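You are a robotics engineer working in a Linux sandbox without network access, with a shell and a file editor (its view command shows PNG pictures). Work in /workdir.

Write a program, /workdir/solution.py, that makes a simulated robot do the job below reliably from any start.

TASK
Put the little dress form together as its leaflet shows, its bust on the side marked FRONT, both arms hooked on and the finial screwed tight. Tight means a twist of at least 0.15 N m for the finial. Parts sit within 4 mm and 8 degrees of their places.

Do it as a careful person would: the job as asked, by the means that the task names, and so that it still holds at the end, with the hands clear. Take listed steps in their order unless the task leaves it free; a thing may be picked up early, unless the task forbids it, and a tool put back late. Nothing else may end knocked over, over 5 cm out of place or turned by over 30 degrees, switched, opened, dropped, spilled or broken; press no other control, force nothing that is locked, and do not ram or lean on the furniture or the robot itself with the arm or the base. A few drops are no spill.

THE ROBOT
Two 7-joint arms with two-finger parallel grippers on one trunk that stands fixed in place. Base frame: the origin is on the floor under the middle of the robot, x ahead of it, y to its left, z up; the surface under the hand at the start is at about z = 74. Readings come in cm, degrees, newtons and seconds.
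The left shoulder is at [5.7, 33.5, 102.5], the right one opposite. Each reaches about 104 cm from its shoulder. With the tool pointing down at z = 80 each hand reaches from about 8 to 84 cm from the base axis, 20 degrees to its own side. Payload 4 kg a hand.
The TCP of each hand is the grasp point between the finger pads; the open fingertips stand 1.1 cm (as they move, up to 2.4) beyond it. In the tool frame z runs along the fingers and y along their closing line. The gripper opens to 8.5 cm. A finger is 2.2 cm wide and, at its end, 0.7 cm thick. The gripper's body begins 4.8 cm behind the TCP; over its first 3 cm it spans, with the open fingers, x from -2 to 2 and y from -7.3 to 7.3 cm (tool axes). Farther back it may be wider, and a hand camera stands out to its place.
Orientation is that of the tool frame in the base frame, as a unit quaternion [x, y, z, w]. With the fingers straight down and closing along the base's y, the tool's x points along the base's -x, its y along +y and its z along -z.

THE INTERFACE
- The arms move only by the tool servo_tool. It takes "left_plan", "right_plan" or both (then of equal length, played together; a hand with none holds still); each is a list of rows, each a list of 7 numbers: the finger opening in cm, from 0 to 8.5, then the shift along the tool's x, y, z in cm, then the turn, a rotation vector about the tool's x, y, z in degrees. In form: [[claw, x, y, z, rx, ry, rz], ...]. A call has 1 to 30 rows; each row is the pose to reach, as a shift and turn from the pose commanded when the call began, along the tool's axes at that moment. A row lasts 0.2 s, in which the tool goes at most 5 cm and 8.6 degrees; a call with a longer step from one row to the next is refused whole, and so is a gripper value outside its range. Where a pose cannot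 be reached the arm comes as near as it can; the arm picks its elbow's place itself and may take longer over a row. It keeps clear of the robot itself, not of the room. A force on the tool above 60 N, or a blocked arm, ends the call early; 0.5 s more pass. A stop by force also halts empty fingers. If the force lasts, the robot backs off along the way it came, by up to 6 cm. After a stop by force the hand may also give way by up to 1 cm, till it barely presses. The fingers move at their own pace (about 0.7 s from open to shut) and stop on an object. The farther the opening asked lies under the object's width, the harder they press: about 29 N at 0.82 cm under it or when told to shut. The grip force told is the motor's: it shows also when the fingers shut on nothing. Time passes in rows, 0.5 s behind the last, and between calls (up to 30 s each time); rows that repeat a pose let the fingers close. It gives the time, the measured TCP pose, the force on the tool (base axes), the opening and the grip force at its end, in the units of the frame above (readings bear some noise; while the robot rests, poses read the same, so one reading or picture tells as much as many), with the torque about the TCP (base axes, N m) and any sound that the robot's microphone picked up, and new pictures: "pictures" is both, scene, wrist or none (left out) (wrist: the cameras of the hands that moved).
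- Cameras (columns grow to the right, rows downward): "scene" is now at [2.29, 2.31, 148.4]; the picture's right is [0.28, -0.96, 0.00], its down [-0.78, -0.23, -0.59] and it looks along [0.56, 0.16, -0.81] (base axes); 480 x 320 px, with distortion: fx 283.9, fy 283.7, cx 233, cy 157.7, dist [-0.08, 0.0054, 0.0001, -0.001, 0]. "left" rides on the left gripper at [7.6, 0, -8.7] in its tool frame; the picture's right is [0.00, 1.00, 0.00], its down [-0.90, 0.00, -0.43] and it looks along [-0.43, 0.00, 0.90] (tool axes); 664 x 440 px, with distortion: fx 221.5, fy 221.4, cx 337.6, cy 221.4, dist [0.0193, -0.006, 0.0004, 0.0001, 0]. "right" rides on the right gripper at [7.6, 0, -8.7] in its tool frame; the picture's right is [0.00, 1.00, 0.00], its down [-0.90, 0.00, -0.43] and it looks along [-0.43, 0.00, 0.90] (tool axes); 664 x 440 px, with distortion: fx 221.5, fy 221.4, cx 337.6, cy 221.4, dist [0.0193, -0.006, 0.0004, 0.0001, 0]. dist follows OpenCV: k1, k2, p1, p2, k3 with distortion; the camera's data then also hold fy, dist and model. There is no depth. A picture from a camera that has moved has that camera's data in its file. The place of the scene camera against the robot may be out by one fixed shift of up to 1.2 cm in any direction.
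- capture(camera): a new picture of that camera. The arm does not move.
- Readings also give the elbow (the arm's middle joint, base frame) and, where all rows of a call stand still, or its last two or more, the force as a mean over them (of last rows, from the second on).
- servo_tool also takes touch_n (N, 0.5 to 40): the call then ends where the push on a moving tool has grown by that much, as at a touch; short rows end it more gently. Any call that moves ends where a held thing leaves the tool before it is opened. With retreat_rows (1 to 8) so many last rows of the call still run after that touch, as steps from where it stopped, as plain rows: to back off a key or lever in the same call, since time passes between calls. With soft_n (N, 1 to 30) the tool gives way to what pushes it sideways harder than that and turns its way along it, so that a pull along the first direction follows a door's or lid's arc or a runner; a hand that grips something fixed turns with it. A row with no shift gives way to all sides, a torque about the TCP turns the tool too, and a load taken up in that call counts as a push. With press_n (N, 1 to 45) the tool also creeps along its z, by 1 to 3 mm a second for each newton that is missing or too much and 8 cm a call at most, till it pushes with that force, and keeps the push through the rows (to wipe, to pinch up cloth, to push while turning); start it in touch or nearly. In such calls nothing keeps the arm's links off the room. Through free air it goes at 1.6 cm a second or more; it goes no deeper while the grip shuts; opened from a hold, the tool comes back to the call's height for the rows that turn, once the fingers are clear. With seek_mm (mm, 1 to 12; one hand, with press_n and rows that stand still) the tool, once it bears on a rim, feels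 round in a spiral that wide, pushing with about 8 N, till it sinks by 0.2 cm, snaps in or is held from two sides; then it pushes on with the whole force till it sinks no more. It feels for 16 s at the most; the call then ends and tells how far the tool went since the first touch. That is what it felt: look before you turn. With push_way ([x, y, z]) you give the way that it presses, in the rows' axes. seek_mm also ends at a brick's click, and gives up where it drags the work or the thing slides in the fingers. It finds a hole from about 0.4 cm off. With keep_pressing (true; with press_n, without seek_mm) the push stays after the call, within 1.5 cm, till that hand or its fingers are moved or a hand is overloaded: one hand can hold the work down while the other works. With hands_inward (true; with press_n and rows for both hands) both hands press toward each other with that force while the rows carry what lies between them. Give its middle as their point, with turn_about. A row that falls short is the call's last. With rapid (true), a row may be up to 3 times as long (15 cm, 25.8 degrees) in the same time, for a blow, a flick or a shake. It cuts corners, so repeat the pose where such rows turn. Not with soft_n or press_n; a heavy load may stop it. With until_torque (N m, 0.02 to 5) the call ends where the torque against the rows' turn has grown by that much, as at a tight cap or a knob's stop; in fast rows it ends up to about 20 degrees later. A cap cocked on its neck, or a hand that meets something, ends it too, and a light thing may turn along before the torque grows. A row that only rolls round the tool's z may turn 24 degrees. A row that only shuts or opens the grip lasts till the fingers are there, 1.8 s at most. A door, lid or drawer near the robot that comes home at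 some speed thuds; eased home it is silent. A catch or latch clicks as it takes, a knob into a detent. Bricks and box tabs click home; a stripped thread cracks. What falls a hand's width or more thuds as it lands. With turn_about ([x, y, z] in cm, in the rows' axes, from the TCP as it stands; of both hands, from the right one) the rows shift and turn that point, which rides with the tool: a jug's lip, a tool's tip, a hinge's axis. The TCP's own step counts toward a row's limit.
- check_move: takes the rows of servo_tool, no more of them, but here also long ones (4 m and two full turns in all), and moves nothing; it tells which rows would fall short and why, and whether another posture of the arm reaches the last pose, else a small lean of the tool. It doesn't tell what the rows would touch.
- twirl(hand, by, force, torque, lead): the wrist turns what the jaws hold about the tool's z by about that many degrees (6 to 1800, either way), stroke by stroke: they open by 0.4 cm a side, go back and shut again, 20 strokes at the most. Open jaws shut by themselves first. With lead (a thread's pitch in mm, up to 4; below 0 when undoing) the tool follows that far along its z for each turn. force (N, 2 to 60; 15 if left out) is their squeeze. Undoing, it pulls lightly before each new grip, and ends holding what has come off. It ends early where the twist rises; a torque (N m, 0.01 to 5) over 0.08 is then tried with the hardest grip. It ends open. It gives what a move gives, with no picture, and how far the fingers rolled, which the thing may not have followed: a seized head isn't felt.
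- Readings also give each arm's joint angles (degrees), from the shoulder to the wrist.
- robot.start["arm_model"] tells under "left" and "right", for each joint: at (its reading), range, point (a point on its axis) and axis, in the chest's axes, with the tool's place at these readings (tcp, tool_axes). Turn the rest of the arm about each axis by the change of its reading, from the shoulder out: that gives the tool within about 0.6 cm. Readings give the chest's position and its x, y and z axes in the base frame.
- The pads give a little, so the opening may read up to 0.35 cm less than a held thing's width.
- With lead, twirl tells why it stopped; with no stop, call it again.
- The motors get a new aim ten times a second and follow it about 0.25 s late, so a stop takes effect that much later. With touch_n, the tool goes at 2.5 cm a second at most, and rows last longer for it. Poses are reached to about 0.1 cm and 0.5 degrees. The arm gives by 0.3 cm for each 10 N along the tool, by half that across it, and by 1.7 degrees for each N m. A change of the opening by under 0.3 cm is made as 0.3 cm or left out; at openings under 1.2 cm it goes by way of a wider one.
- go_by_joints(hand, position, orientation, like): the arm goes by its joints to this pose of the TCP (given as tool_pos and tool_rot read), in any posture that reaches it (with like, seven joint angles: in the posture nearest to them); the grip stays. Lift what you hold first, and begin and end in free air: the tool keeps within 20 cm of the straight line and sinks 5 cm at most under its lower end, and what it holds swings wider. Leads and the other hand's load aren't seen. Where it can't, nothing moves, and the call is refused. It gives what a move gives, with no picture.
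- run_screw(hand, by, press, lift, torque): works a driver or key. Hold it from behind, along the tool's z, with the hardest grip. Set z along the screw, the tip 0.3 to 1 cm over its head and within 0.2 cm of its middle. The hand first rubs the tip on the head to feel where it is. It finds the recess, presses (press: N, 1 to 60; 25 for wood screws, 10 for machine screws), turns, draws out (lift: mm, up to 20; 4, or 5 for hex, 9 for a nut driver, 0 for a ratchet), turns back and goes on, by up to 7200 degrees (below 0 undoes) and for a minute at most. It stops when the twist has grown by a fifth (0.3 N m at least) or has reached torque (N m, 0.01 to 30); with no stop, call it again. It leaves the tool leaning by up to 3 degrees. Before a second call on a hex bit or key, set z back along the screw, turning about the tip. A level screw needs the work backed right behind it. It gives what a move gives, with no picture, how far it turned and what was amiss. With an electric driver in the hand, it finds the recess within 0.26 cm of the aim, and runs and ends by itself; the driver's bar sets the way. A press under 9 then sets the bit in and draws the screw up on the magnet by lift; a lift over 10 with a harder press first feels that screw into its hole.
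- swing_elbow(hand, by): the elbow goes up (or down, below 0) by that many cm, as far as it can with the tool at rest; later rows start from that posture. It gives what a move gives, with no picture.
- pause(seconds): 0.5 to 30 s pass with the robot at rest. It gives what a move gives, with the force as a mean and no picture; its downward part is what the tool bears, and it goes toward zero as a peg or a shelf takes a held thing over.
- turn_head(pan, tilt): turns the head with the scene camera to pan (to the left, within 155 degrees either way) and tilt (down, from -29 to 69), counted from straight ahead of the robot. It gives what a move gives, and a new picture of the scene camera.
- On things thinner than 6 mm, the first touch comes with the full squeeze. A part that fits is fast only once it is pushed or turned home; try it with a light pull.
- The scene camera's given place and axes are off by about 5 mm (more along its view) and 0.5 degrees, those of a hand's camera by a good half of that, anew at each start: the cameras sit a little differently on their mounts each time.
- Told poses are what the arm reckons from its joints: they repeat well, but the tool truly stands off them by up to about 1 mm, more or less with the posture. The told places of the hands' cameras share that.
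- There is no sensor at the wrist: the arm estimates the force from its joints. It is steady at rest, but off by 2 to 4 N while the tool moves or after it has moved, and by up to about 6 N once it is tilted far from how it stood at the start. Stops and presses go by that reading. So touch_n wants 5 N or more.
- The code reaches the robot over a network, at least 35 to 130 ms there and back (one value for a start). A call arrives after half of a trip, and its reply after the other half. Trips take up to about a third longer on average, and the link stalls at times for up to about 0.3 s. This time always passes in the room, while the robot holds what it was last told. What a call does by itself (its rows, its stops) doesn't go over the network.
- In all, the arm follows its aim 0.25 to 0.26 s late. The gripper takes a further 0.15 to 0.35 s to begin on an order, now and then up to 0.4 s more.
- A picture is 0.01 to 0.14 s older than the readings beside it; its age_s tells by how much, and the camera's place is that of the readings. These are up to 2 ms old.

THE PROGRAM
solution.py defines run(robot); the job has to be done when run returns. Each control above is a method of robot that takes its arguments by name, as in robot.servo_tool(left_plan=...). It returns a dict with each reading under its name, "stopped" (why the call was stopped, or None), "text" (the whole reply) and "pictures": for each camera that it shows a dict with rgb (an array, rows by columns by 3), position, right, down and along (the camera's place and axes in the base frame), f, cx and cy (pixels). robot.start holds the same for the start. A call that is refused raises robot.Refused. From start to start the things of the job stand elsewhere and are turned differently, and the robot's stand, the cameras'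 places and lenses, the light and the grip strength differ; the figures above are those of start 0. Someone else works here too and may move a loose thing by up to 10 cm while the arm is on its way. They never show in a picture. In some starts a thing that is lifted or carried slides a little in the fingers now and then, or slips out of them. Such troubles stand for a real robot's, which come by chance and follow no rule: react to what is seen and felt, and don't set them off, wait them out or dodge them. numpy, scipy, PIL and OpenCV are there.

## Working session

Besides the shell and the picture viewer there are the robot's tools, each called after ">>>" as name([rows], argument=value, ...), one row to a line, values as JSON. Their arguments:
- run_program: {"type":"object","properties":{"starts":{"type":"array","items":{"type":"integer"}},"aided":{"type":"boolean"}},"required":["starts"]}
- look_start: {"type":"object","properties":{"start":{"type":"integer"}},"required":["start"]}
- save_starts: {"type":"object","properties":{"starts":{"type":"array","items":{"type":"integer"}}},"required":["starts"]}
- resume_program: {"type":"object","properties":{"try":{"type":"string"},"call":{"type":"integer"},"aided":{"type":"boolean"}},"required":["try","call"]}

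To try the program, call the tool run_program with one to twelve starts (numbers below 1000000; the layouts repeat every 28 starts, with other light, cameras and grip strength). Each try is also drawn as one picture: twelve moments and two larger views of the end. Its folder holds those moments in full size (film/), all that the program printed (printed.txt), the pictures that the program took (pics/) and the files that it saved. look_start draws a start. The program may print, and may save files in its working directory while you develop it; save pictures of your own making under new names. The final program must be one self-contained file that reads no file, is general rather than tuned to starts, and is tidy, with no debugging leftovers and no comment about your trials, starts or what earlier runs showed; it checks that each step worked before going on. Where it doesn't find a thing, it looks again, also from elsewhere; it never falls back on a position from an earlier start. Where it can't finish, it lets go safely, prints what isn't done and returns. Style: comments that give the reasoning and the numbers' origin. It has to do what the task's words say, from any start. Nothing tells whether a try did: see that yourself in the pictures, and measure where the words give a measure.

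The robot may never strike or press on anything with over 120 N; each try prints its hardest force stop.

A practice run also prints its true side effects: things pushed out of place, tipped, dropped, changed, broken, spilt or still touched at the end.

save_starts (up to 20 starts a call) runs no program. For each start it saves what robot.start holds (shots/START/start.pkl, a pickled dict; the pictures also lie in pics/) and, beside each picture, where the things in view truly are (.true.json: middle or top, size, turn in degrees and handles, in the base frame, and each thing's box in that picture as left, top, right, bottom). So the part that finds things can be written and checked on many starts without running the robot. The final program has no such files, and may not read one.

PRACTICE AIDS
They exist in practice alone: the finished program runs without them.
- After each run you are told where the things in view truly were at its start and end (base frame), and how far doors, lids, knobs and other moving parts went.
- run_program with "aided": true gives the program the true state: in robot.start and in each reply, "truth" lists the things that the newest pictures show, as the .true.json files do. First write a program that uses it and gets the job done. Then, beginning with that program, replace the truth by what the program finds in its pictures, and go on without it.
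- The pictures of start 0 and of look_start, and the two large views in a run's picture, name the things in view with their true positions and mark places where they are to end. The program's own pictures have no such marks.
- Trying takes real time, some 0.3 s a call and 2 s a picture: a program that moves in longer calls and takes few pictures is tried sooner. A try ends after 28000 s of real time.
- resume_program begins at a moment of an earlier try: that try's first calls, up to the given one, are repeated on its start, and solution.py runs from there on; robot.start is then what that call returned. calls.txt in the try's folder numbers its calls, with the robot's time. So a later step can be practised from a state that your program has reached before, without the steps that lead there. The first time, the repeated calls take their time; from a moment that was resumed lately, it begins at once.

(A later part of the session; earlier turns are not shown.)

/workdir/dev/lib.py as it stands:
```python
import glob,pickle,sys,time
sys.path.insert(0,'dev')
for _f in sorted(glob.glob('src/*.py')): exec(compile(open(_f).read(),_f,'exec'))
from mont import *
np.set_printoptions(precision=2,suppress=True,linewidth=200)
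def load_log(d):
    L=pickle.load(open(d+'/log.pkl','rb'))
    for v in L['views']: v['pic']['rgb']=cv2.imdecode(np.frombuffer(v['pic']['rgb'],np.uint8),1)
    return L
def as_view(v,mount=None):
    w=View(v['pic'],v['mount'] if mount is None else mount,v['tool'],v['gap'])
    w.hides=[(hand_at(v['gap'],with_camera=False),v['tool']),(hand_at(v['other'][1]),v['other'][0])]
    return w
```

```bash
cd /workdir && cat src/20_view.py src/22_fit.py; cat dev/hooks.py dev/quiet.py dev/t_main.py dev/ev.sh
```

```text
# ---------------------------------------------------------------- pictures

# Colours as (least, most) of log red/green, log blue/green and log green, each taken against the
# table's colour in the same picture, which cancels exposure and colour cast. Read off close-ups.
COLOURS = np.array([
    [(0.13, 0.27), (-0.16, 0.05), (-0.8, 0.6)],     # fabric
    [(0.27, 1.2), (-0.35, 0.2), (-2.5, -0.15)],     # dark wood
    [(0.1, 0.9), (-3.0, -0.35), (-1.5, 0.6)],       # brass
    [(0.08, 0.22), (0.04, 0.25), (-1.0, 0.9)],      # steel
    [(-0.5, 1.0), (-1.0, 0.6), (-5.0, -0.8)],       # a hole
    [(-0.2, 0.3), (-0.2, 0.35), (-5.0, -0.7)],      # the black fingers
    [(-0.06, 0.035), (-0.07, 0.06), (-1.1, 0.5)],   # the table, lit or in shade
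])


def resemblance(relative, material):
    """How much colours, divided by the table's, look like a material (0 to 1)."""
    log = np.log(np.maximum(relative, 0.02))
    value = np.stack([log[..., 0] - log[..., 1], log[..., 2] - log[..., 1], log[..., 1]], -1)
    limits = COLOURS[np.asarray(material, int)]
    if limits.ndim == 3:
        limits = limits[:, None]
    beyond = np.maximum(0, np.maximum(limits[..., 0] - value, value - limits[..., 1]))
    return np.exp(-((beyond / (0.05, 0.08, 0.25)) ** 2).sum(-1))


def table_colour(rgb):
    """The colour of the table: the middle one of the greenest large part of a picture."""
    small = cv2.resize(rgb, None, fx=0.125, fy=0.125, interpolation=cv2.INTER_AREA).reshape(-1, 3)
    small = small[small[:, 1] > 0.55 * np.percentile(small[:, 1], 70)] + 1
    green = np.log(small[:, 1] / small[:, 0])
    return np.median(small[green > np.percentile(green, 96) - 0.05], axis=0)


class View:
    """One picture, with the camera's data. `mount` is the shared correction of its camera."""

    def __init__(self, picture, mount, tool=None, opening=OPEN):
        self.rgb = picture["rgb"].astype(np.float32)
        self.cloth = table_colour(self.rgb)
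        told = np.column_stack([picture["right"], picture["down"], picture["along"]])
        self.told = shift(*picture["position"])
        self.told[:3, :3] = Rotation.from_matrix(told).as_matrix()
        self.focus = np.array([picture["f"], picture["fy"]])
        self.centre = np.array([picture["cx"], picture["cy"]])
        self.dist = np.asarray(picture["dist"], float)
        self.mount, self.tool, self.opening = mount, tool, opening
        self.drift = np.zeros(6)    # a correction for this one picture: the arm is told to 1 mm only
        self.hides = []             # (solid, pose) of the hands, which may stand in front

    @property
    def pose(self):
        return self.told @ from_six(self.mount + self.drift)

    def to_pixels(self, flat):
        """Pixels of points on the plane one unit before the lens (OpenCV's lens model)."""
        k1, k2, p1, p2, k3 = self.dist
        x, y = flat[..., 0], flat[..., 1]
        r = x * x + y * y
        grow = 1 + r * (k1 + r * (k2 + r * k3))
        return np.stack([x * grow + 2 * p1 * x * y + p2 * (r + 2 * x * x),
                         y * grow + p1 * (r + 2 * y * y) + 2 * p2 * x * y], -1) * self.focus + self.centre

    def to_flat(self, pixels):
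        flat = (pixels - self.centre) / self.focus
        for _ in range(6):
            flat = flat + (pixels - self.to_pixels(flat)) / self.focus
        return flat

    def project(self, points, border=2):
        """Pixels of points of the base frame, and which of them are in the picture."""
        seen = put(inv(self.pose), points)
        flat = seen[..., :2] / np.maximum(seen[..., 2:], 1e-3)
        pixels = self.to_pixels(np.clip(flat, -1.8, 1.8))
        size = np.array(self.rgb.shape[1::-1])
        return pixels, (seen[..., 2] > 1) & ((pixels >= border) & (pixels < size - 1 - border)).all(-1)

    def rays(self, flat):
        rays = np.c_[flat, np.ones(len(flat))] @ self.pose[:3, :3].T
        return rays / np.linalg.norm(rays, axis=1)[:, None]

    def at_height(self, pixels, z):
        """Where the sight lines of these pixels reach the height z."""
        rays, eye = self.rays(self.to_flat(np.atleast_2d(pixels))), self.pose[:3, 3]
        return eye + rays * ((z - eye[2]) / np.minimum(rays[:, 2], -1e-3))[:, None]

    def cast(self, flat, things):
        """Depth, material and index of the first of `things` on each sight line."""
        rays, eye = self.rays(flat), self.pose[:3, 3]
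        depth, material, index = np.full(len(rays), np.inf), np.full(len(rays), -1), np.full(len(rays), -1)
        for k, (solid, pose) in enumerate(things):
            d, m = solid.hit(put(inv(pose), eye), rays @ pose[:3, :3])
            first = d < depth
            depth[first], material[first], index[first] = d[first], m[first], k
        return depth, material, index

    def sample(self, image, pixels):
        pixels = np.asarray(pixels, np.float32)
        return np.stack([ndimage.map_coordinates(layer, [pixels[..., 1], pixels[..., 0]], order=1, mode="nearest")
                         for layer in np.moveaxis(np.atleast_3d(image), 2, 0)], -1)


def outline(view, solid, pose, others, spacing=2.5):
    """The points of a solid's outline that the view ought to show as edges.

    Gives the points in the solid's frame, their outward directions in the picture, their
    materials, and the pieces' corners that they lie between.
    """
    in_camera = inv(view.pose) @ pose
    found = []
    for k, corners in enumerate(solid.corners):
        seen = put(in_camera, corners)
        if seen[:, 2].min() < 0.5:
            continue
        flat = seen[:, :2] / seen[:, 2:]
        a = cv2.convexHull(flat.astype(np.float32) * 200, returnPoints=False)[:, 0]
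        b = np.roll(a, -1)
        side = flat[b] - flat[a]
        length = np.linalg.norm(side, axis=1) + 1e-12
        run = np.r_[0, np.cumsum(length)]
        count = int(np.clip(run[-1] * view.focus[0] / spacing, 8, 400))
        at = (np.arange(count) + 0.5) * run[-1] / count
        e = np.searchsorted(run, at) - 1
        t = (at - run[e]) / length[e]
        t = t * seen[a[e], 2] / (t * seen[a[e], 2] + (1 - t) * seen[b[e], 2])    # undo the perspective
        found.append(np.c_[corners[a[e]] + t[:, None] * (corners[b[e]] - corners[a[e]]),
                           side[e, 1] / length[e], -side[e, 0] / length[e],
                           np.full(count, solid.materials[k]), np.full(count, k), a[e], b[e], t])
    found = np.vstack(found) if found else np.zeros((0, 10))
    found = found[view.project(put(pose, found[:, :3]), border=6)[1]]
    seen, normal, material = put(in_camera, found[:, :3]), found[:, 3:5], found[:, 5]
    flat, distance = seen[:, :2] / seen[:, 2:], np.linalg.norm(seen, axis=1)
    things = [(solid, pose), *others, *view.hides]
    # An edge shows if its own material lies inside it, and something else, farther off, outside.
    keep = np.ones(len(found), bool)
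    for step in (-2.0, -0.7, 0.7, 2.5):
        rows = np.flatnonzero(keep)
        depth, met, index = view.cast(flat[rows] + normal[rows] * step / view.focus[0], things)
        if step < 0:
            keep[rows] = (index == 0) & (met == material[rows])
        else:
            slack = 0.25 + 3 * step * distance[rows] / view.focus[0]
            keep[rows] = (met != material[rows]) & (depth > distance[rows] - slack)
    return found[keep]


# Brightness edges also come from shadows, so the two colour differences count three times as much.
OPPONENT = np.array([[0.35, 0.45, 0.2], [3.0, -3.0, 0.0], [-0.75, -0.75, 1.5]]).T


def find_edges(view, pixels, normal, material, reach):
    """How far out along its normal each outline point's edge is seen (px), and how clearly (0 to 1)."""
    steps = np.arange(-reach - 3, reach + 3.01, 0.5)
    along = np.c_[-normal[:, 1], normal[:, 0]]
    line = pixels[:, None] + steps[:, None] * normal[:, None]
    colour = sum(view.sample(view.rgb, line + s * along[:, None]) for s in (-1.0, 0.0, 1.0)) / 3
    fitting = resemblance(colour / view.cloth, material)
    value = colour @ OPPONENT
    n = len(steps) - 12
    inner, outer = (sum(value[:, k:k + n] for k in ks) / 3 for ks in ((3, 4, 5), (7, 8, 9)))
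    strength = np.linalg.norm(outer - inner, axis=2)
    inside, outside = (sum(fitting[:, k:k + n] for k in ks) / 3 for ks in ((1, 2, 3), (9, 10, 11)))
    score = np.sqrt(strength) * (0.1 + inside) * (1.3 - outside) * np.exp(-0.5 * (steps[6:-6] / reach) ** 2)
    peak = np.ones_like(score, bool)
    peak[:, 1:] &= strength[:, 1:] >= strength[:, :-1]
    peak[:, :-1] &= strength[:, :-1] >= strength[:, 1:]
    peak[:, [0, -1]] = False
    best, rows = (score * peak).argmax(1).clip(1, n - 2), np.arange(len(score))
    low, top, high = (strength[rows, best + k] for k in (-1, 0, 1))
    offset = steps[6 + best] + 0.25 * (high - low) / np.maximum(2 * top - low - high, 1e-3)
    clear = peak[rows, best] * np.clip((top / view.cloth[1] - 0.05) / 0.12, 0, 1)
    return offset.clip(-reach, reach), clear * np.clip(0.2 + 1.6 * inside[rows, best], 0, 1)


# ---------------------------------------------------------------- fitting shapes to pictures

class Fit:
    """A solid whose pose is sought near `pose`.

    It may shift along and turn about the axes of the frame `about`, by `slack` (six standard
    deviations). `support` is then the share of its outline that was found where it belongs,
    `seen` the length of that outline in sample points.
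    """

    def __init__(self, solid, pose, about, slack):
        self.solid, self.start, self.about = solid, clean(pose), clean(about)
        self.slack = np.asarray(slack, float)
        self.change = np.zeros(6)
        self.support, self.seen = 0.0, 0

    @property
    def pose(self):
        return self.about @ from_six(self.change) @ inv(self.about) @ self.start


EDGE_NOISE = 2.0    # px; far above the true scatter, since neighbouring points err together
MOUNT_SLACK = np.array([0.3, 0.3, 0.5, 0.35, 0.35, 0.35])   # how far off a hand's camera may be told
DRIFT_SLACK = np.array([0.12, 0.12, 0.12, 0.1, 0.1, 0.1])   # and how far one arm from the other


def edge_rows(view, solid, pose, others, reach):
    """Outline points in the base frame, their misses and weights, and the miss per cm of shift."""
    found = outline(view, solid, pose, others)
    points, normal = put(pose, found[:, :3]), found[:, 3:5]
    if not len(points):
        return points, np.zeros(0), np.zeros(0), points
    miss, weight = find_edges(view, view.project(points)[0], normal, found[:, 5], reach)
    seen = put(inv(view.pose), points)
    slope = np.c_[normal, -(normal * seen[:, :2]).sum(1) / seen[:, 2]] * view.focus[0] / seen[:, 2:]
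    return points, miss, weight, slope @ view.pose[:3, :3].T


def motion_columns(frame, points, slope):
    """The change of the misses with a shift along and a turn about the axes of `frame`."""
    slope = slope @ frame[:3, :3]
    return np.c_[slope, np.radians(np.cross(put(inv(frame), points), slope))]


def adjust(fits, views, reaches, others=(), mounts=(), drifts=()):
    """Moves the fits, and these mounts and drifts, till the outlines lie on the pictures' edges.

    One round for each of `reaches`, the distance in px within which edges are sought. For a
    mount the open finger pads count too: they tie the camera to the hand.
    """
    cameras = [*mounts, *drifts]
    count = len(fits) + len(cameras)
    slack = np.concatenate([fit.slack for fit in fits] + [MOUNT_SLACK] * len(mounts) + [DRIFT_SLACK] * len(drifts))
    for reach in reaches:
        blocks, misses, weights, owners = [], [], [], []
        for view in views:
            own = [k for k, camera in enumerate(cameras, len(fits)) if camera is view.mount or camera is view.drift]
            for k in range(-1 if own and mounts else 0, len(fits)):
                if k < 0:
                    hides, view.hides = view.hides, [(hand_at(view.opening, with_pads=False, with_camera=False), view.tool)]
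                    points, miss, weight, slope = edge_rows(view, Solid(pads(view.opening)), view.tool, (), reach)
                    view.hides = hides
                else:
                    rest = [(f.solid, f.pose) for f in fits if f is not fits[k]]
                    points, miss, weight, slope = edge_rows(view, fits[k].solid, fits[k].pose, [*rest, *others], reach)
                block = np.zeros((len(miss), count, 6))
                if k >= 0:
                    block[:, k] = motion_columns(fits[k].about @ shift(*fits[k].change[:3]), points, slope)
                if own:
                    block[:, own[0]] = -motion_columns(view.pose, points, slope)
                blocks.append(block.reshape(len(miss), 6 * count))
                misses.append(miss), weights.append(weight), owners.append(np.full(len(miss), k))
        slopes, miss, weight, owner = map(np.concatenate, (blocks, misses, weights, owners))
        now = np.concatenate([fit.change for fit in fits] + cameras)
        step = np.zeros(6 * count)
        for width in np.geomspace(reach, max(0.6, 0.22 * reach), 6):      # ever harder on stray edges
            w = weight / (1 + ((miss - slopes @ step) / width) ** 2) ** 2 / EDGE_NOISE ** 2
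            step = np.linalg.solve(slopes.T @ (slopes * w[:, None]) + np.diag(slack ** -2),
                                   slopes.T @ (w * miss) - now / slack ** 2)
        good = (np.abs(miss - slopes @ step) < 1.0) & (weight > 0.25)
        for k, fit in enumerate(fits):
            fit.change += step[6 * k:6 * k + 6]
            fit.seen = int((owner == k).sum())
            fit.support = good[owner == k].sum() / (fit.seen + 3)
        for k, camera in enumerate(cameras, len(fits)):
            camera += step[6 * k:6 * k + 6]


def on_table(kind, pose, loose=1.0, solid=None):
    """A fit for a part on the table. Long parts may lie rolled, or with an end on something."""
    solid = solid or SHAPES[kind]
    middle = put(pose, solid.middle)
    spin = 12 * loose if SYMMETRY[kind] else 0.01
    if abs(pose[2, 2]) > 0.95:
        return Fit(solid, pose, shift(*middle), [loose, loose, 0.05, 0.05, 0.05, spin])
    about = shift(*middle) @ turn(z=heading(pose[:3, 2]))
    roll, pitch = {"pole": (0.5, 1.5), "arm": (3, 1.5), "finial": (0.01, 6)}.get(kind, (3, 4))
    return Fit(solid, pose, about, [loose, loose, 0.2 * loose, roll, pitch, 12 * loose])


def better_reversed(solid, pose, views, others):
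    """By how much the support of a part with a front grows if it is taken to face the other way."""
    fits = [Fit(solid, pose @ turn(z=spin), pose, (0.15, 0.15, 0.1, 1, 1, 2)) for spin in (0, 180)]
    for fit in fits:
        adjust([fit], views, (4, 3, 2), others)
    return fits[1].support - fits[0].support


# ---- development hooks (not part of the final program)
import pickle, time, os, traceback
np.set_printoptions(precision=2,suppress=True,linewidth=200)
TRUE={'square pole':'pole','hip section':'hip','waist section':'waist','bust section':'bust','padded arm':'arm','neck cap':'cap','finial':'finial','dress form foot':'foot'}
LOG=dict(views=[],fits=[],states={}); TRUTH={}
def note_truth(r):
    T={}
    for t in r.get('truth') or []:
        if t['name'] in TRUE: T.setdefault(TRUE[t['name']],[]).append(t)
    TRUTH.update(T)
def versus(kind,pose):
    if pose is None: return 'LOST'
    m=put(pose,SHAPES[kind].middle); s=f'{m} tilt {angle(pose[:3,2],UP):.1f} yaw {heading(pose[:3,0]):.1f}'
    if kind in TRUTH:
        t=min(TRUTH[kind],key=lambda t:np.linalg.norm(m-t['centre'])); s+=f" | err {m-t['centre']} true yaw {t['yaw']} tilt {t['tilt']}"
    return s
_call=Rig.call; NCALL=[0]; T0=time.process_time()
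def call(self,control,**a):
    r=_call(self,control,**a); NCALL[0]+=1; note_truth(r); self.time=r.get('time_s',getattr(self,'time',0)); self.last=r
    if a.get('until_torque'): print('   grip force',[r[h+'_grasp_force'] for h in HANDS],end='')
    if r.get('stopped'): print(f'  [{NCALL[0]}] {control} stopped:',r['stopped'][:210],{h.name:h.force for h in self.hands.values()})
    for line in r.get('text','').splitlines():
        if any(s in line for s in ('sound','heard','click','thud','crack')): print(f'  [{NCALL[0]}] TEXT',line[:200])
    return r
Rig.call=call
_view_of=Rig.view_of
def view_of(self,hand,picture):
    v=_view_of(self,hand,picture); v.id=len(LOG['views'])
    LOG['views'].append(dict(pic=dict(picture,position=v.told[:3,3].copy()),hand=hand.name,tool=hand.tool,gap=hand.gap,mount=hand.mount.copy(),call=NCALL[0],truth=dict(TRUTH),
        loads=[(h.load.kind,h.tool@h.held) for h in self.hands.values() if h.load],other=(self.other(hand).tool,self.other(hand).gap),known={t.name:t.pose for t in self.things.values()}))
    return v
Rig.view_of=view_of
QUIET=[False]
def note(self,what,thing,*d):
    if isinstance(d[0],Fit):
        f=d[0]; LOG['fits'].append(dict(what=what,name=thing.name,kind=thing.kind,pose=f.pose,view=len(LOG['views'])-1,support=f.support))
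        if what!='recheck' or f.support<0.6 or f.slack[0]>0.2:
            print(f'  [{NCALL[0]}|v{len(LOG["views"])-1}] {what} {thing.name}: sup {f.support:.2f}/{f.seen} ch {f.change}',versus(thing.kind,f.pose))
    else: print(f'  [{NCALL[0]}] {what} {thing.name}:',*[np.round(x,2) if not isinstance(x,str) else x for x in d])
Watch.note=note
def show(x):
    if isinstance(x,(Hand,Thing)): return x.name
    if isinstance(x,Grasp): return f'G(w{x.width} c{x.cost:.1f} {x.final})'
    if isinstance(x,Seat): return f'Seat({x.host.name} {heading(x.offset[:3,0]):.0f})'
    if isinstance(x,np.ndarray) and x.shape==(4,4): return f'<{x[:3,3].round(1)} head {heading(x[:3,2]):.0f} tilt {angle(x[:3,2],-UP):.0f} cam {"up" if x[2,0]>0 else "down"}>'
    return str(x)[:30]
def traced(cls,name):
    f=getattr(cls,name)
    def g(self,*a,**k):
        print(f'[{NCALL[0]} t={getattr(self,"time",0):.0f} cpu={time.process_time()-T0:.0f}] {name}',*[show(x) for x in (a[:2] if name=='go_to' else a)])
        return f(self,*a,**k)
    setattr(cls,name,g)
for _n in ('tighten','pick','put_down','hand_over','insert','find_lost','park','go_to'): traced(Fitter,_n)
def state_of(w):
    return dict(things={n:(t.pose,t.fitted) for n,t in w.things.items()},room=dict(w.room.__dict__),call=NCALL[0],
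        hands={n:dict(mount=h.mount.copy(),aim=h.aim,opening=h.opening,load=h.load and h.load.name,held=h.held,width=h.width,final=h.final,joints=h.joints,tool=h.tool,gap=h.gap) for n,h in w.hands.items()})
def restore(cls,robot,start,S):
    real=getattr(robot,'start',None)
    class Fake: pass
    f=Fake(); f.start=start; w=cls(f); w.robot=robot; w.start0=start
    for n,(p,fit) in S['things'].items(): w.things[n].pose=None if p is None else clean(p); w.things[n].fitted=fit
    w.room=Room.__new__(Room); w.room.__dict__.update(S['room'])
    for n,d in S['hands'].items():
        h=w.hands[n]; h.__dict__.update(d); h.load=d['load'] and w.things[d['load']]
    NCALL[0]=S['call']; return w
_advance=Fitter.advance
def advance(self,thing):
    LOG['states'][NCALL[0]]=state_of(self); print(f'== state {NCALL[0]}: {thing.name}')
    return _advance(self,thing)
Fitter.advance=advance
def dump(w=None):
    if w is not None and w.room: LOG['states'][NCALL[0]]=state_of(w); print('== end state',NCALL[0])
    for v in LOG['views']:
        if not isinstance(v['pic']['rgb'],bytes): v['pic']['rgb']=cv2.imencode('.png',v['pic']['rgb'])[1].tobytes()
    pickle.dump(LOG,open('log.pkl','wb'))
def begin(cls,robot,resume=None):
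    if resume:
        L=pickle.load(open(f'/workdir/runs/{resume[0]}/log.pkl','rb')); LOG['start']=L['start']
        return restore(cls,robot,L['start'],L['states'][resume[1]])
    LOG['start']=dict(robot.start); note_truth(robot.start); w=cls(robot); w.survey()
    for th in w.things.values(): print(th.name,versus(th.kind,th.pose))
    print({h.name:h.mount for h in w.hands.values()},'back',w.room.back[::25].round(),'left',w.room.left,len(w.room.clutter))
    return w
import builtins
_f=open('dev.txt','w')
def print(*a,**k):
    k.pop('file',None); builtins.print(*a,file=_f,flush=True,**k)
    if str(a[0]).startswith(('Trouble','LEFT','END','Not done','The dress')): builtins.print(*a)
_fl=Fitter.find_lost
def find_lost(self):
    lost=self.lost(); _fl(self)
    for t in lost: print('   FOUND',t.name,versus(t.kind,t.pose), '' if t.pose is None else -t.pose[2,:3])
Fitter.find_lost=find_lost
def run(robot):
    w=None
    try:
        w=begin(Fitter,robot,RESUME)
        left = list(itertools.dropwhile(lambda name: w.done(w.things[name]) or fit_part(w, w.things[name]), ORDER[:UPTO]))
        print('LEFT',left)
        if UPTO==8: clear_hands(w)
        print('END t',w.time,'cpu',time.process_time()-T0)
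    except Exception: traceback.print_exc(file=__import__('sys').stdout)
    finally: dump(w)
#!/bin/bash
# ev.sh RUN... : the events of these runs
for d in "$@"; do for r in /workdir/runs/$d*; do echo "--- $(basename $r)"; grep "Trouble\|stopped\|TEXT\|left out\|On the form\|TOPPLED\|FOUND\|no topple\|LEFT\|Error\|Not done\|not drawn" $(ls $r/dev.txt $r/printed.txt 2>/dev/null | head -1) | grep -v "changed by as much" | cut -c1-${W:-165} | uniq -c | sed 's/^ *1 //' | head -${N:-30}; done; done
```

```bash
cd /workdir && grep -n -B25 -A12 "upper arm" runs/028_start43/dev.txt | cut -c1-230; cat runs/028_start43/printed.txt; ls runs/028_start43 runs/028_start43/film; cat dev/dbg_park.py
```

```text
143-[222 t=485 cpu=135] go_to left <[53.9  8.8 89.9] head -103 tilt 51 cam down>
144-  [227|v50] in hand arm 1: sup 0.85/147 ch [ 0.16  0.03  0.05 -0.27 -0.7  -0.68] [49.79  1.17 83.4 ] tilt 70.8 yaw 89.1 | err [-0.01  0.07  0.  ] true yaw 127.0 tilt 71
145-  [236|v52] in hand arm 1: sup 0.83/187 ch [-0.04 -0.01 -0.02 -0.   -0.36  0.05] [49.76  1.16 83.37] tilt 71.1 yaw 89.4 | err [-0.04  0.06 -0.03] true yaw 126.0 tilt 71
146-[236 t=508 cpu=135] park right
147-== state 237: arm 1
148-[237 t=512 cpu=135] insert left Seat(bust 180)
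149-[237 t=512 cpu=135] go_to left <[63.6 -3.1 98.3] head -90 tilt 50 cam up>
150-[239 t=517 cpu=136] go_to right <[52.8 -3.3 93.2] head -15 tilt 78 cam up>
151-  [245|v54] form foot: sup 0.80/487 ch [-0.01 -0.06 -0.02  0.01 -0.   -0.1 ] [63.52 -9.94 75.33] tilt 0.2 yaw -179.8 | err [0.02 0.06 0.03] true yaw -90.0 tilt 0
152-  [245|v54] in hand arm 1: sup 0.78/131 ch [ 0.05 -0.    0.    0.1  -0.13  0.01] [63.56 -5.14 93.46] tilt 0.1 yaw 0.2 | err [-0.04  0.06 -0.04] true yaw 90.0 tilt 0
153-  [245|v54] host bust: sup 0.74/247 ch [ 0.   -0.   -0.01  0.04  0.03  0.2 ] [63.31 -9.98 92.18] tilt 0.1 yaw -179.9 | err [ 0.01  0.02 -0.02] true yaw -90.0 tilt 0
154-  [245|v54] load arm 1: sup 0.78/133 ch [ 0.05 -0.   -0.02  0.1  -0.11  0.01] [63.57 -5.14 93.44] tilt 0.1 yaw 0.2 | err [-0.03  0.06 -0.06] true yaw 90.0 tilt 0
155-  [245] miss arm 1: [-0.01  0.02 -1.82] [1.82 0.2 ]
156-  [248|v56] form foot: sup 0.81/516 ch [-0.01 -0.   -0.01  0.01  0.   -0.16] [63.53 -9.93 75.32] tilt 0.2 yaw -180.0 | err [0.03 0.07 0.02] true yaw -90.0 tilt 0
157-  [248|v56] in hand arm 1: sup 0.86/122 ch [-0.04 -0.01 -0.03  0.04 -0.3   0.01] [63.58 -5.14 91.57] tilt 0.4 yaw 0.2 | err [-0.02  0.06 -0.03] true yaw 90.0 tilt 0
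158-  [248|v56] host bust: sup 0.75/263 ch [-0.    0.   -0.01  0.03  0.06  0.04] [63.33 -9.97 92.16] tilt 0.1 yaw 180.0 | err [ 0.03  0.03 -0.04] true yaw -90.0 tilt 0
159-  [248|v56] load arm 1: sup 0.86/121 ch [-0.04 -0.01 -0.04  0.05 -0.29  0.01] [63.58 -5.14 91.56] tilt 0.4 yaw 0.2 | err [-0.02  0.06 -0.04] true yaw 90.0 tilt 0
160-  [248] miss arm 1: [-0.    0.04  0.05] [0.07 0.56]
161-  [250] lowered arm 1: -0.12 [ 0.1  3.1 11. ]
162-  [255|v58] form foot: sup 0.81/671 ch [ 0.02  0.04 -0.01  0.    0.    0.4 ] [63.51 -9.97 75.3 ] tilt 0.2 yaw -179.6 | err [0.01 0.03 0.  ] true yaw -90.0 tilt 0
163-  [255|v58] host arm 1: sup 0.74/101 ch [-0.01 -0.05 -0.   -0.09  0.    0.04] [63.52 -5.22 89.52] tilt 0.2 yaw 0.4 | err [0.02 0.08 0.02] true yaw 90.0 tilt 2
164-[255 t=545 cpu=138] park right
165-== state 258: arm 2
166-[258 t=553 cpu=139] pick arm 2 left G(w1.35 c4.3 False)
167-[259 t=555 cpu=139] go_to left <[ 64.2 -33.1  81.8] head -34 tilt 39 cam down>
168:  [261] go_by_joints stopped: stopped (left hand): the arm was blocked (upper arm on something outside); the commanded pose is now the measured one {'left': array([1.1, 0.8, 1.3]), 'right': array([-2.6,  0.6, -1.7])}
169:Trouble: the left arm was stopped on its way (stopped (left hand): the arm was blocked (upper arm on something outside); the commanded pose is now the measured one).
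170-== state 261: arm 2
171-[261 t=560 cpu=142] pick arm 2 left G(w1.35 c4.3 False)
172-[262 t=562 cpu=142] go_to left <[ 64.2 -33.1  81.8] head -34 tilt 39 cam down>
173-  [268|v59] recheck arm 2: sup 0.86/189 ch [-0.02 -0.02  0.05  0.75 -0.3  -0.33] [ 62.9  -32.16  74.77] tilt 88.0 yaw -131.9 | err [0.   0.04 0.07] true yaw -116.0 tilt 88
174-  [274|v60] in hand arm 2: sup 0.87/171 ch [ 0.09 -0.    0.09  0.34 -0.17 -0.06] [ 62.82 -32.14  79.9 ] tilt 87.8 yaw -133.1 | err [0.02 0.06 0.1 ] true yaw -116.0 tilt 88
175-== state 274: arm 2
176-[274 t=585 cpu=144] hand_over left <[49.  0. 85.] head -90 tilt 40 cam up> G(w1.8 c0.0 True)
177-[274 t=585 cpu=144] go_to left <[49.  0. 85.] head -90 tilt 40 cam up>
178-[279 t=600 cpu=147] go_to right <[44.2 -4.4 95.2] head 84 tilt 26 cam up>
179-  [285|v62] in hand arm 2: sup 0.77/231 ch [-0.02 -0.02 -0.04 -0.64 -0.73 -1.06] [46.58 -0.97 85.05] tilt 43.1 yaw -127.6 | err [0.08 0.03 0.05] true yaw -55.0 tilt 43
180-  [294|v64] in hand arm 2: sup 0.96/162 ch [-0.02 -0.02 -0.08 -0.33 -0.37 -0.77] [46.63 -1.   84.99] tilt 43.3 yaw -128.3 | err [ 0.03  0.   -0.01] true yaw -55.0 tilt 43
181-[294 t=628 cpu=147] park left
Trouble: the left arm was stopped on its way (stopped (left hand): the arm was blocked (upper arm on something outside); the commanded pose is now the measured one).
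LEFT []
END t 1119.7 cpu 163.20799571299997
runs/028_start43:
calls.txt
dev.txt
film
film.png
log.pkl
pics
printed.txt
solution.py

runs/028_start43/film:
00_0s.png
01_41s.png
02_94s.png
03_141s.png
04_202s.png
05_289s.png
06_357s.png
07_501s.png
08_690s.png
09_900s.png
10_999s.png
11_1120s.png
exec(open('dev/fake.py').read().split("if __name__")[0])
run_,call_=sys.argv[1],int(sys.argv[2])
L=pickle.load(open(f'runs/{run_}/log.pkl','rb')); S=L['states'][call_]
r=FakeRobot(L['start'])
for h in HANDS: r.q[h]=S['hands'][h]['joints'].copy(); r.aim[h]=S['hands'][h]['aim']; r.gap[h]=S['hands'][h]['gap']
w=restore(Fitter,r,L['start'],S)
for h in w.hands.values():
    pts=w.obstacles(beside=h); path=h.joints[None]; poses=h.chain.forward(path)[0]
    print(h.name,show(h.tool),h.joints,'load',h.load and h.load.name)
    print('  link',w.link_clearance(h,path,pts,w.other(h).joints),'alone',w.link_clearance(h,path,pts),'hand',w.hand_clearance(poses,h.gap,pts), h.chain.forward(path)[1][0][[1,3,5]])
w.untangle()
for h in w.hands.values(): print(h.name,show(h.tool))
```

```bash
cd /workdir && grep -n -A60 "state.*finial" runs/028_start46/dev.txt | cut -c1-230 | head -120
```

```text
231:== state 368: finial
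232-[368 t=809 cpu=150] pick finial right G(w2.45 c0.0 True)
233-[369 t=810 cpu=150] go_to right <[ 65.1 -28.7  82.4] head 0 tilt 15 cam up>
234-  [373|v82] recheck finial: sup 0.91/40 ch [-0.   -0.03 -0.    0.    0.   -0.  ] [ 65.55 -28.72  75.52] tilt 0.0 yaw -0.0 | err [-0.05  0.08  0.12] true yaw 83.0 tilt 0
235-  [379|v83] in hand finial: sup 0.83/51 ch [-0.02 -0.    0.03 -0.01  0.53 -0.01] [ 65.59 -28.7   80.52] tilt 0.9 yaw -0.2 | err [-0.01 -0.    0.12] true yaw 83.0 tilt 0
236:== state 379: finial
237-[379 t=827 cpu=151] insert right Seat(pole -150)
238-[379 t=827 cpu=151] go_to right <[ 63.1  -5.3 103.8] head 29 tilt 14 cam up>
239-[379 t=827 cpu=151] park left [[ 18.49  36.51 -14.31  59.24 
240-  [383] go_by_joints stopped: stopped (right hand): the held thing left the tool; the commanded pose is now the measured one {'left': array([-1.8,  1.2, -1. ]), 'right': array([-0.1, -0.4,  1.8])}
241-  [383] TEXT heard: thud
242-Trouble: the finial has slipped out of the right hand.
243:== state 383: finial
244-[383 t=837 cpu=151] find_lost
245-[384 t=838 cpu=152] go_to left <[ 53.  15. 104.] head 90 tilt 0 cam down>
246-[387 t=842 cpu=152] go_to left <[ 70.  22. 102.] head 0 tilt 25 cam up>
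247-[390 t=848 cpu=152] go_to left <[ 69.   9. 104.] head 0 tilt 30 cam up>
248-[393 t=851 cpu=152] go_to left <[ 55.   3. 104.] head 180 tilt 0 cam down>
249-[397 t=856 cpu=153] park left
250-[400 t=862 cpu=153] go_to right <[ 53. -15. 104.] head -90 tilt 0 cam down>
251-[403 t=868 cpu=153] go_to right <[ 70. -22. 102.] head 0 tilt 25 cam up>
252-[406 t=874 cpu=153] go_to right <[ 69.  -1. 100.] head 0 tilt 30 cam up>
253-[409 t=878 cpu=154] go_to right <[55. -3. 98.] head -180 tilt 0 cam down>
254-[413 t=883 cpu=154] park right
255-[416 t=905 cpu=171] go_to right <[ 70.2 -16.8  82.8] head 75 tilt 25 cam down>
256-[420 t=913 cpu=171] go_to right <[ 70.2 -24.8  86.8] head 0 tilt 25 cam down>
257-[425 t=929 cpu=171] go_to right <[ 62.2 -30.8  88.8] head -75 tilt 15 cam down>
258-[428 t=934 cpu=172] go_to right <[ 70.2 -16.8  88.8] head -180 tilt 0 cam down>
259-[432 t=942 cpu=172] park right
260-   FOUND finial [ 70.2  -16.78  75.38] tilt 137.4 yaw 7.8 | err [0.   0.02 0.08] true yaw 99.0 tilt 137 [ 0.68 -0.    0.74]
261-[434 t=947 cpu=196] pick finial left G(w2.45 c1.5 False)
262-[435 t=972 cpu=196] go_to left <[ 68.5 -17.   81.5] head 8 tilt 62 cam up>
263-[435 t=972 cpu=196] park right [[ -13.4     2.9   -13.7   103
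264-Trouble: the left arm finds no clear way.
265-[435 t=972 cpu=196] park left [[-17.1   2.9 -17.8 103.    1.
266-[435 t=972 cpu=196] park left
267-[435 t=972 cpu=196] park right
268:== state 435: finial
269-Trouble: no way is found to take the finial.
270:== state 435: finial
271-[435 t=972 cpu=197] find_lost
272-[436 t=973 cpu=197] go_to left <[ 41.  36. 105.] head 90 tilt 0 cam down>
273-[439 t=980 cpu=197] go_to left <[ 58.  43. 103.] head 0 tilt 25 cam up>
274-[442 t=986 cpu=197] go_to left <[ 57.  22. 101.] head 0 tilt 30 cam up>
275-[445 t=991 cpu=197] go_to left <[43. 24. 99.] head 180 tilt 0 cam down>
276-[448 t=995 cpu=197] park left
277-[450 t=998 cpu=197] go_to right <[ 41. -36. 105.] head -90 tilt 0 cam down>
278-[453 t=1005 cpu=198] go_to right <[ 58. -43. 103.] head 0 tilt 25 cam up>
279-[456 t=1011 cpu=198] go_to right <[ 57. -22. 101.] head 0 tilt 30 cam up>
280-[459 t=1016 cpu=198] go_to right <[ 43. -24.  99.] head -180 tilt 0 cam down>
281-[462 t=1020 cpu=198] park right
282-[464 t=1042 cpu=218] go_to right <[ 70.2 -16.7  82.7] head 75 tilt 25 cam down>
283-[468 t=1051 cpu=219] go_to right <[ 70.2 -24.7  86.7] head 0 tilt 25 cam down>
284-[473 t=1066 cpu=219] go_to right <[ 62.2 -30.7  88.7] head -75 tilt 15 cam down>
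285-[476 t=1071 cpu=219] go_to right <[ 70.2 -16.7  82.7] head -180 tilt 0 cam down>
286-[481 t=1081 cpu=219] park right
287-   FOUND finial [ 70.23 -16.76  75.34] tilt 138.3 yaw 6.7 | err [0.03 0.04 0.04] true yaw 99.0 tilt 137 [ 0.67 -0.    0.75]
288-Trouble: no way is found to take the finial.
289:== state 484: finial
290-[484 t=1087 cpu=243] find_lost
291-[485 t=1112 cpu=243] go_to left <[ 56.  32. 102.] head 90 tilt 0 cam down>
292-[488 t=1118 cpu=244] go_to left <[ 73.  39. 100.] head 0 tilt 25 cam up>
293-[491 t=1124 cpu=244] go_to left <[72. 18. 98.] head 0 tilt 30 cam up>
294-[494 t=1128 cpu=244] go_to left <[58. 20. 96.] head 180 tilt 0 cam down>
295-[497 t=1132 cpu=244] park left
296-[499 t=1136 cpu=244] go_to right <[ 56. -32. 102.] head -90 tilt 0 cam down>
297-[502 t=1142 cpu=245] go_to right <[ 73. -39. 100.] head 0 tilt 25 cam up>
298-[505 t=1148 cpu=245] go_to right <[ 72. -18.  98.] head 0 tilt 30 cam up>
299-[508 t=1152 cpu=245] go_to right <[ 58. -20.  96.] head -180 tilt 0 cam down>
300-[511 t=1156 cpu=246] park right
301-[513 t=1181 cpu=267] go_to right <[ 70.2 -16.8  82.8] head 75 tilt 25 cam down>
302-[517 t=1189 cpu=267] go_to right <[ 70.2 -24.8  86.8] head 0 tilt 25 cam down>
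303-[522 t=1205 cpu=268] go_to right <[ 62.2 -30.8  88.8] head -75 tilt 15 cam down>
304-[525 t=1210 cpu=268] go_to right <[ 70.2 -16.8  88.8] head -180 tilt 0 cam down>
305-[529 t=1218 cpu=268] park right
306-   FOUND finial [ 70.23 -16.75  75.33] tilt 137.7 yaw 7.3 | err [0.03 0.05 0.03] true yaw 99.0 tilt 137 [ 0.67 -0.    0.74]
307-[531 t=1223 cpu=289] pick finial left G(w2.45 c1.5 False)
308-[532 t=1244 cpu=289] go_to left <[ 68.6 -17.   81.5] head 7 tilt 63 cam up>
309-[532 t=1244 cpu=289] park right [[ -15.6     3.    -16.2   102
310-Trouble: the left arm finds no clear way.
311-[532 t=1244 cpu=290] park left [[-18.5   3.1 -19.1 102.9   1.
312-[532 t=1244 cpu=290] park left
313-[532 t=1244 cpu=290] park right
314:== state 532: finial
315-Trouble: no way is found to take the finial.
316:== state 532: finial
317-[532 t=1244 cpu=290] find_lost
318-[533 t=1246 cpu=290] go_to left <[ 50.  20. 102.] head 90 tilt 0 cam down>
319-[536 t=1252 cpu=290] go_to left <[ 67.  27. 100.] head 0 tilt 25 cam up>
320-[539 t=1258 cpu=290] go_to left <[ 66.   6. 104.] head 0 tilt 30 cam up>
321-[542 t=1262 cpu=291] go_to left <[52.  8. 96.] head 180 tilt 0 cam down>
322-[545 t=1266 cpu=291] park left
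323-[548 t=1270 cpu=291] go_to right <[ 50. -20. 102.] head -90 tilt 0 cam down>
324-[551 t=1276 cpu=291] go_to right <[ 67. -27. 100.] head 0 tilt 25 cam up>
325-[554 t=1282 cpu=291] go_to right <[ 66.  -6. 104.] head 0 tilt 30 cam up>
326-[557 t=1286 cpu=292] go_to right <[52. -8. 96.] head -180 tilt 0 cam down>
327-[561 t=1291 cpu=292] park right
328-[564 t=1314 cpu=311] go_to right <[ 70.2 -16.8  82.7] head 75 tilt 25 cam down>
329-[568 t=1322 cpu=311] go_to right <[ 70.2 -24.8  86.7] head 0 tilt 25 cam down>
330-[573 t=1338 cpu=311] go_to right <[ 62.2 -30.8  88.7] head -75 tilt 15 cam down>
331-[576 t=1343 cpu=311] go_to right <[ 70.2 -16.8  88.7] head -180 tilt 0 cam down>
332-[580 t=1351 cpu=311] park right
333-   FOUND finial [ 70.21 -16.77  75.36] tilt 137.0 yaw 7.9 | err [0.01 0.03 0.06] true yaw 99.0 tilt 137 [ 0.68 -0.    0.73]
334-Trouble: no way is found to take the finial.
335:== state 582: finial
336-[582 t=1356 cpu=334] find_lost
337-[583 t=1379 cpu=334] go_to left <[ 53.  15. 104.] head 90 tilt 0 cam down>
338-[586 t=1385 cpu=334] go_to left <[ 70.  22. 102.] head 0 tilt 25 cam up>
339-[589 t=1391 cpu=335] go_to left <[ 69.   1. 100.] head 0 tilt 30 cam up>
340-[592 t=1395 cpu=335] go_to left <[55.  3. 98.] head 180 tilt 0 cam down>
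341-[596 t=1400 cpu=335] park left
342-[599 t=1405 cpu=335] go_to right <[ 53. -15. 104.] head -90 tilt 0 cam down>
343-[602 t=1410 cpu=335] go_to right <[ 70. -22. 102.] head 0 tilt 25 cam up>
344-[605 t=1416 cpu=336] go_to right <[ 69.  -1. 100.] head 0 tilt 30 cam up>
345-[608 t=1420 cpu=336] go_to right <[55. -3. 98.] head -180 tilt 0 cam down>
346-[612 t=1425 cpu=336] park right
347-[615 t=1447 cpu=353] go_to right <[ 70.2 -16.8  82.7] head 75 tilt 25 cam down>
348-[619 t=1455 cpu=353] go_to right <[ 70.2 -24.8  86.7] head 0 tilt 25 cam down>
349-[624 t=1471 cpu=353] go_to right <[ 62.2 -30.8  88.7] head -75 tilt 15 cam down>
350-[627 t=1476 cpu=354] go_to right <[ 70.2 -16.8  88.7] head -180 tilt 0 cam down>
```

```bash
cd /workdir && sed -n 250,268p runs/028_start43/calls.txt | cut -c1-400; ls runs/028_start43/pics | head -100 | tr '\n' ' '; cat dev/fake.py
```

```text
250 539.0 s servo_tool
251 541.0 s servo_tool
252 543.2 s servo_tool
253 545.1 s servo_tool
254 545.2 s capture
255 545.3 s capture
256 548.3 s go_by_joints
257 550.7 s go_by_joints
258 553.2 s go_by_joints
259 555.0 s servo_tool
260 559.0 s go_by_joints
261 560.3 s go_by_joints
262 562.2 s servo_tool
263 566.2 s go_by_joints
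264 568.6 s go_by_joints
265 571.1 s go_by_joints
266 572.8 s go_by_joints
267 574.0 s servo_tool
268 574.1 s capture
000_left.json 000_left.png 000_right.json 000_right.png 000_scene.json 000_scene.png 005_left.json 005_left.png 009_left.json 009_left.png 013_left.json 013_left.png 016_left.json 016_left.png 025_right.json 025_right.png 029_right.json 029_right.png 033_right.json 033_right.png 036_right.json 036_right.png 046_left.json 046_left.png 053_left.json 053_left.png 066_left.json 066_left.png 067_right.json 067_right.png 070_left.json 070_left.png 071_right.json 071_right.png 073_left.json 073_left.png 074_right.json 074_right.png 083_left.json 083_left.png 084_right.json 084_right.png 093_right.json 093_right.png 101_right.json 101_right.png 113_right.json 113_right.png 122_left.json 122_left.png 129_left.json 129_left.png 139_left.json 139_left.png 140_right.json 140_right.png 142_left.json 142_left.png 143_right.json 143_right.png 153_left.json 153_left.png 154_right.json 154_right.png 162_left.json 162_left.png 169_left.json 169_left.png 177_left.json 177_left.png 178_right.json 178_right.png 180_left.json 180_left.png 181_right.json 181_right.png 190_left.json 190_left.png 191_right.json 191_right.png 202_right.json 202_right.png 209_right.json 209_right.png 224_right.json 224_right.png 225_left.json 225_left.png 227_right.json 227_right.png 228_left.json 228_left.png 237_right.json 237_right.png 238_left.json 238_left.png 251_right.json 251_right.png 258_right.json 258_right.png # planner test without the simulator: python3 dev/fake.py seed0 seed1 [move] ; layout = seed % 28
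import os; os.environ['OMP_NUM_THREADS']=os.environ['OPENBLAS_NUM_THREADS']='1'
exec(open('dev/lib.py').read()); exec(open('dev/hooks.py').read())
import json,io,contextlib
cv2.setNumThreads(1)
if not os.path.exists('dev/room.pkl'):
    L=pickle.load(open('runs/020_start16/log.pkl','rb')); pickle.dump(L['states'][32]['room'],open('dev/room.pkl','wb'))
ROOM=pickle.load(open('dev/room.pkl','rb'))
class FakeRobot:
    class Refused(Exception): pass
    def __init__(s,start):
        s.start=start; s.ch={h:Chain(start,h) for h in HANDS}; s.q={h:np.array(start[h+'_joint angles'],float) for h in HANDS}
        s.aim={h:s.ch[h].forward(s.q[h])[0][0] for h in HANDS}; s.gap={h:8.5 for h in HANDS}; s.stop={h:0 for h in HANDS}; s.t=0; s.watch=None
    def reply(s):
        r=dict(stopped=None,time_s=s.t,text='')
        for h in HANDS:
            p=s.ch[h].forward(s.q[h])[0][0]
            r.update({h+'_tool_pos':p[:3,3],h+'_tool_rot':Rotation.from_matrix(p[:3,:3]).as_quat(),h+'_joint angles':s.q[h].copy(),h+'_grip_width':s.gap[h],h+'_wrist_force':[0,0,0],h+'_wrist_torque':[0,0,0],h+'_grasp_force':0})
        return r
    def servo_tool(s,pictures=None,**k):
        for h in HANDS:
            rows=k.get(h+'_plan')
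            if not rows: continue
            base=s.aim[h]; prev=np.zeros(6); path=[]
            assert len(rows)<=30
            for row in rows:
                d,a=gap(from_six(prev),from_six(row[1:])); prev=row[1:]
                if d>5 or a>8.6: raise s.Refused(f'long row {d:.1f} {a:.1f}')
                s.aim[h]=base@from_six(row[1:]); s.gap[h]=max(row[0],s.stop[h])
                q=s.ch[h].solve(s.aim[h],s.q[h],10)[0][0]; s.q[h]=q.clip(s.ch[h].low,s.ch[h].high); path.append(s.q[h])
            if s.gap[h]>s.stop[h]+0.1: s.stop[h]=0
            s.t+=0.2*len(rows)+0.8
        return s.reply()
    def go_by_joints(s,hand,position,orientation,like):
        s.t+=1+np.abs(s.q[hand]-like).max()/15; s.q[hand]=np.array(like); s.aim[hand]=s.ch[hand].forward(like)[0][0]
        return s.reply()
better_reversed=lambda *a:-1
def layout(n,rng,move):
    T={}
    for f in glob.glob(f'shots/{n%28}/pics/*.true.json'):
        t=json.load(open(f))
        for x in (t if isinstance(t,list) else t['things']):
            if x['name'] in TRUE: T[(TRUE[x['name']],*x['centre'])]=x
    P={}; arms=0
    for (kind,*c),x in T.items():
        name=kind
        if kind=='arm': arms+=1; name=f'arm {arms}'
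        if kind in ('pole','arm'):
            rest=resting(kind,RESTS[kind][rng.integers(len(RESTS[kind]))]); rest=turn(z=x['yaw']+90-heading(rest[:3,2]))@rest
            P[name]=shift(c[0],c[1],74)@rest
            if kind=='pole' and x['tilt']<94: P[name]=shift(*c)@turn(z=x['yaw']+90)@turn(y=x['tilt'])@shift(z=-POLE_TOP/2)
        else: P[name]=shift(c[0],c[1],74)@turn(z=x['yaw']-90)@resting(kind,STANDING)
    return P
def back_of(s,n):
    f=f'dev/back_{n}.npy'
    if not os.path.exists(f):
        vs=[_view_of(s,h,s.robot.start['pictures'][h.name]) for h in s.hands.values()]; adjust([],vs,(12,8,5,3),mounts=[h.mount for h in s.hands.values()])
        np.save(f,Room(Hull(vs,74.0)).back)
    return np.load(f)
class Fake(Fitter):
    def __init__(s,n,move):
        s.rng=np.random.default_rng(n); s.moving=move; s.n=n
        Fitter.__init__(s,FakeRobot(pickle.load(open(f'shots/{n%28}/start.pkl','rb'))))
        for name,p in layout(n,s.rng,move).items(): s.things[name].pose=p
        d=s.things['foot'].pose[:3,3]-(68.5,0,74); s.room=Room.__new__(Room); s.room.__dict__.update(ROOM)
        s.room.clutter=ROOM['clutter']+d; s.room.back=back_of(s,n%28); s.room.left+=d[1]; s.hidden={}; s.moved=set()
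        for h in s.hands.values(): s.park(h)
    def look(s,hand): s.robot.t+=0.2
    def recheck(s,view,thing):
        if thing.name not in s.moved and s.rng.random()<s.moving:
            for _ in range(200):
                a=s.rng.uniform(0,360); m=thing.middle; p=shift(*put(turn(z=a),(s.rng.uniform(4,10),0,0)))@shift(*m)@turn(z=s.rng.uniform(-20,20))@shift(*-m)@thing.pose
                sk=put(p,thing.solid.skin)
                if cKDTree(s.obstacles(thing)).query(sk)[0].min()>1 and s.room.distance(sk)[1].min()>1 and sk[:,0].min()>30: break
            s.moved.add(thing.name); s.hidden[thing.name]=p; thing.pose=None; raise Moved(f'(moved {thing.name} to {put(p,thing.solid.middle)})')
        s.moved.add(thing.name)
    def find_lost(s):
        if SWEEP:
            print(' views',len(s.look_over()))
        for n in list(s.hidden):
            s.things[n].pose=s.hidden.pop(n)
            if SWEEP and n in ("hip", "bust", "finial"): print(' close views',n,len(s.look_round(s.things[n])))
    def check_grasp(s,*a): return True
    def measure(s,*a): return True
    def close_on(s,hand,grasp): s.robot.stop[hand.name]=grasp.width-0.1; return Fitter.close_on(s,hand,grasp)
    def press_home(s,hand,way): s.move_free(hand,shift(*way)@hand.aim); return 0
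    def start_thread(s,hand,way): Fitter.start_thread(s,hand,way); return 0
    def run_down(s,hand,grasp,seat):
        s.things['finial'].pose=shift(z=-THREAD+0.01)@s.things['finial'].pose; s.move_free(hand,shift(z=-THREAD+0.01)@hand.aim); Fitter.run_down(s,hand,grasp,seat); return 0.3
    def note(s,*a): pass
    def travel(s,hand,joints,alone=False):
        S=state_of(s)
        try: Fitter.travel(s,hand,joints,alone)
        except Trouble:
            if not hasattr(s,'dumped'): s.dumped=1; pickle.dump((s.robot.start,state_of(s),hand.name,joints),open(f'/tmp/way_{s.n}.pkl','wb'))
            raise
    def advance(s,thing):
        S=state_of(s)
        try: Fitter.advance(s,thing)
        except Moved: raise
        except Trouble:
            if not hasattr(s,'dumped2'): s.dumped2=1; pickle.dump((s.robot.start,S,thing.name),open(f'/tmp/adv_{s.n}.pkl','wb'))
            raise
SWEEP=True; PATIENCE=6
def trial(n,move):
    out=io.StringIO(); t=time.process_time(); NCALL[0]=0; LOG['states'].clear()
    with contextlib.redirect_stdout(out):
        try:
            w=Fake(n,move); left=list(itertools.dropwhile(lambda name: fit_part(w,w.things[name]),ORDER)); clear_hands(w)
        except Exception: traceback.print_exc(file=out); left='CRASH'
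    s=out.getvalue(); open(f'/tmp/fake_{n}.txt','w').write(s)
    tr=[l for l in s.splitlines() if not l.startswith(('[','==',' '))]
    print(n,'LEFT' if left else 'ok',left[:1] if left else '',f'cpu {time.process_time()-t:.0f} t {w.robot.t:.0f} put {s.count("put_down")} ho {s.count("hand_over")}',*dict.fromkeys(tr),flush=True)
    return w
if __name__=='__main__' and len(sys.argv)>1:
    for n in eval(sys.argv[1]): trial(n,float(sys.argv[2]))
```

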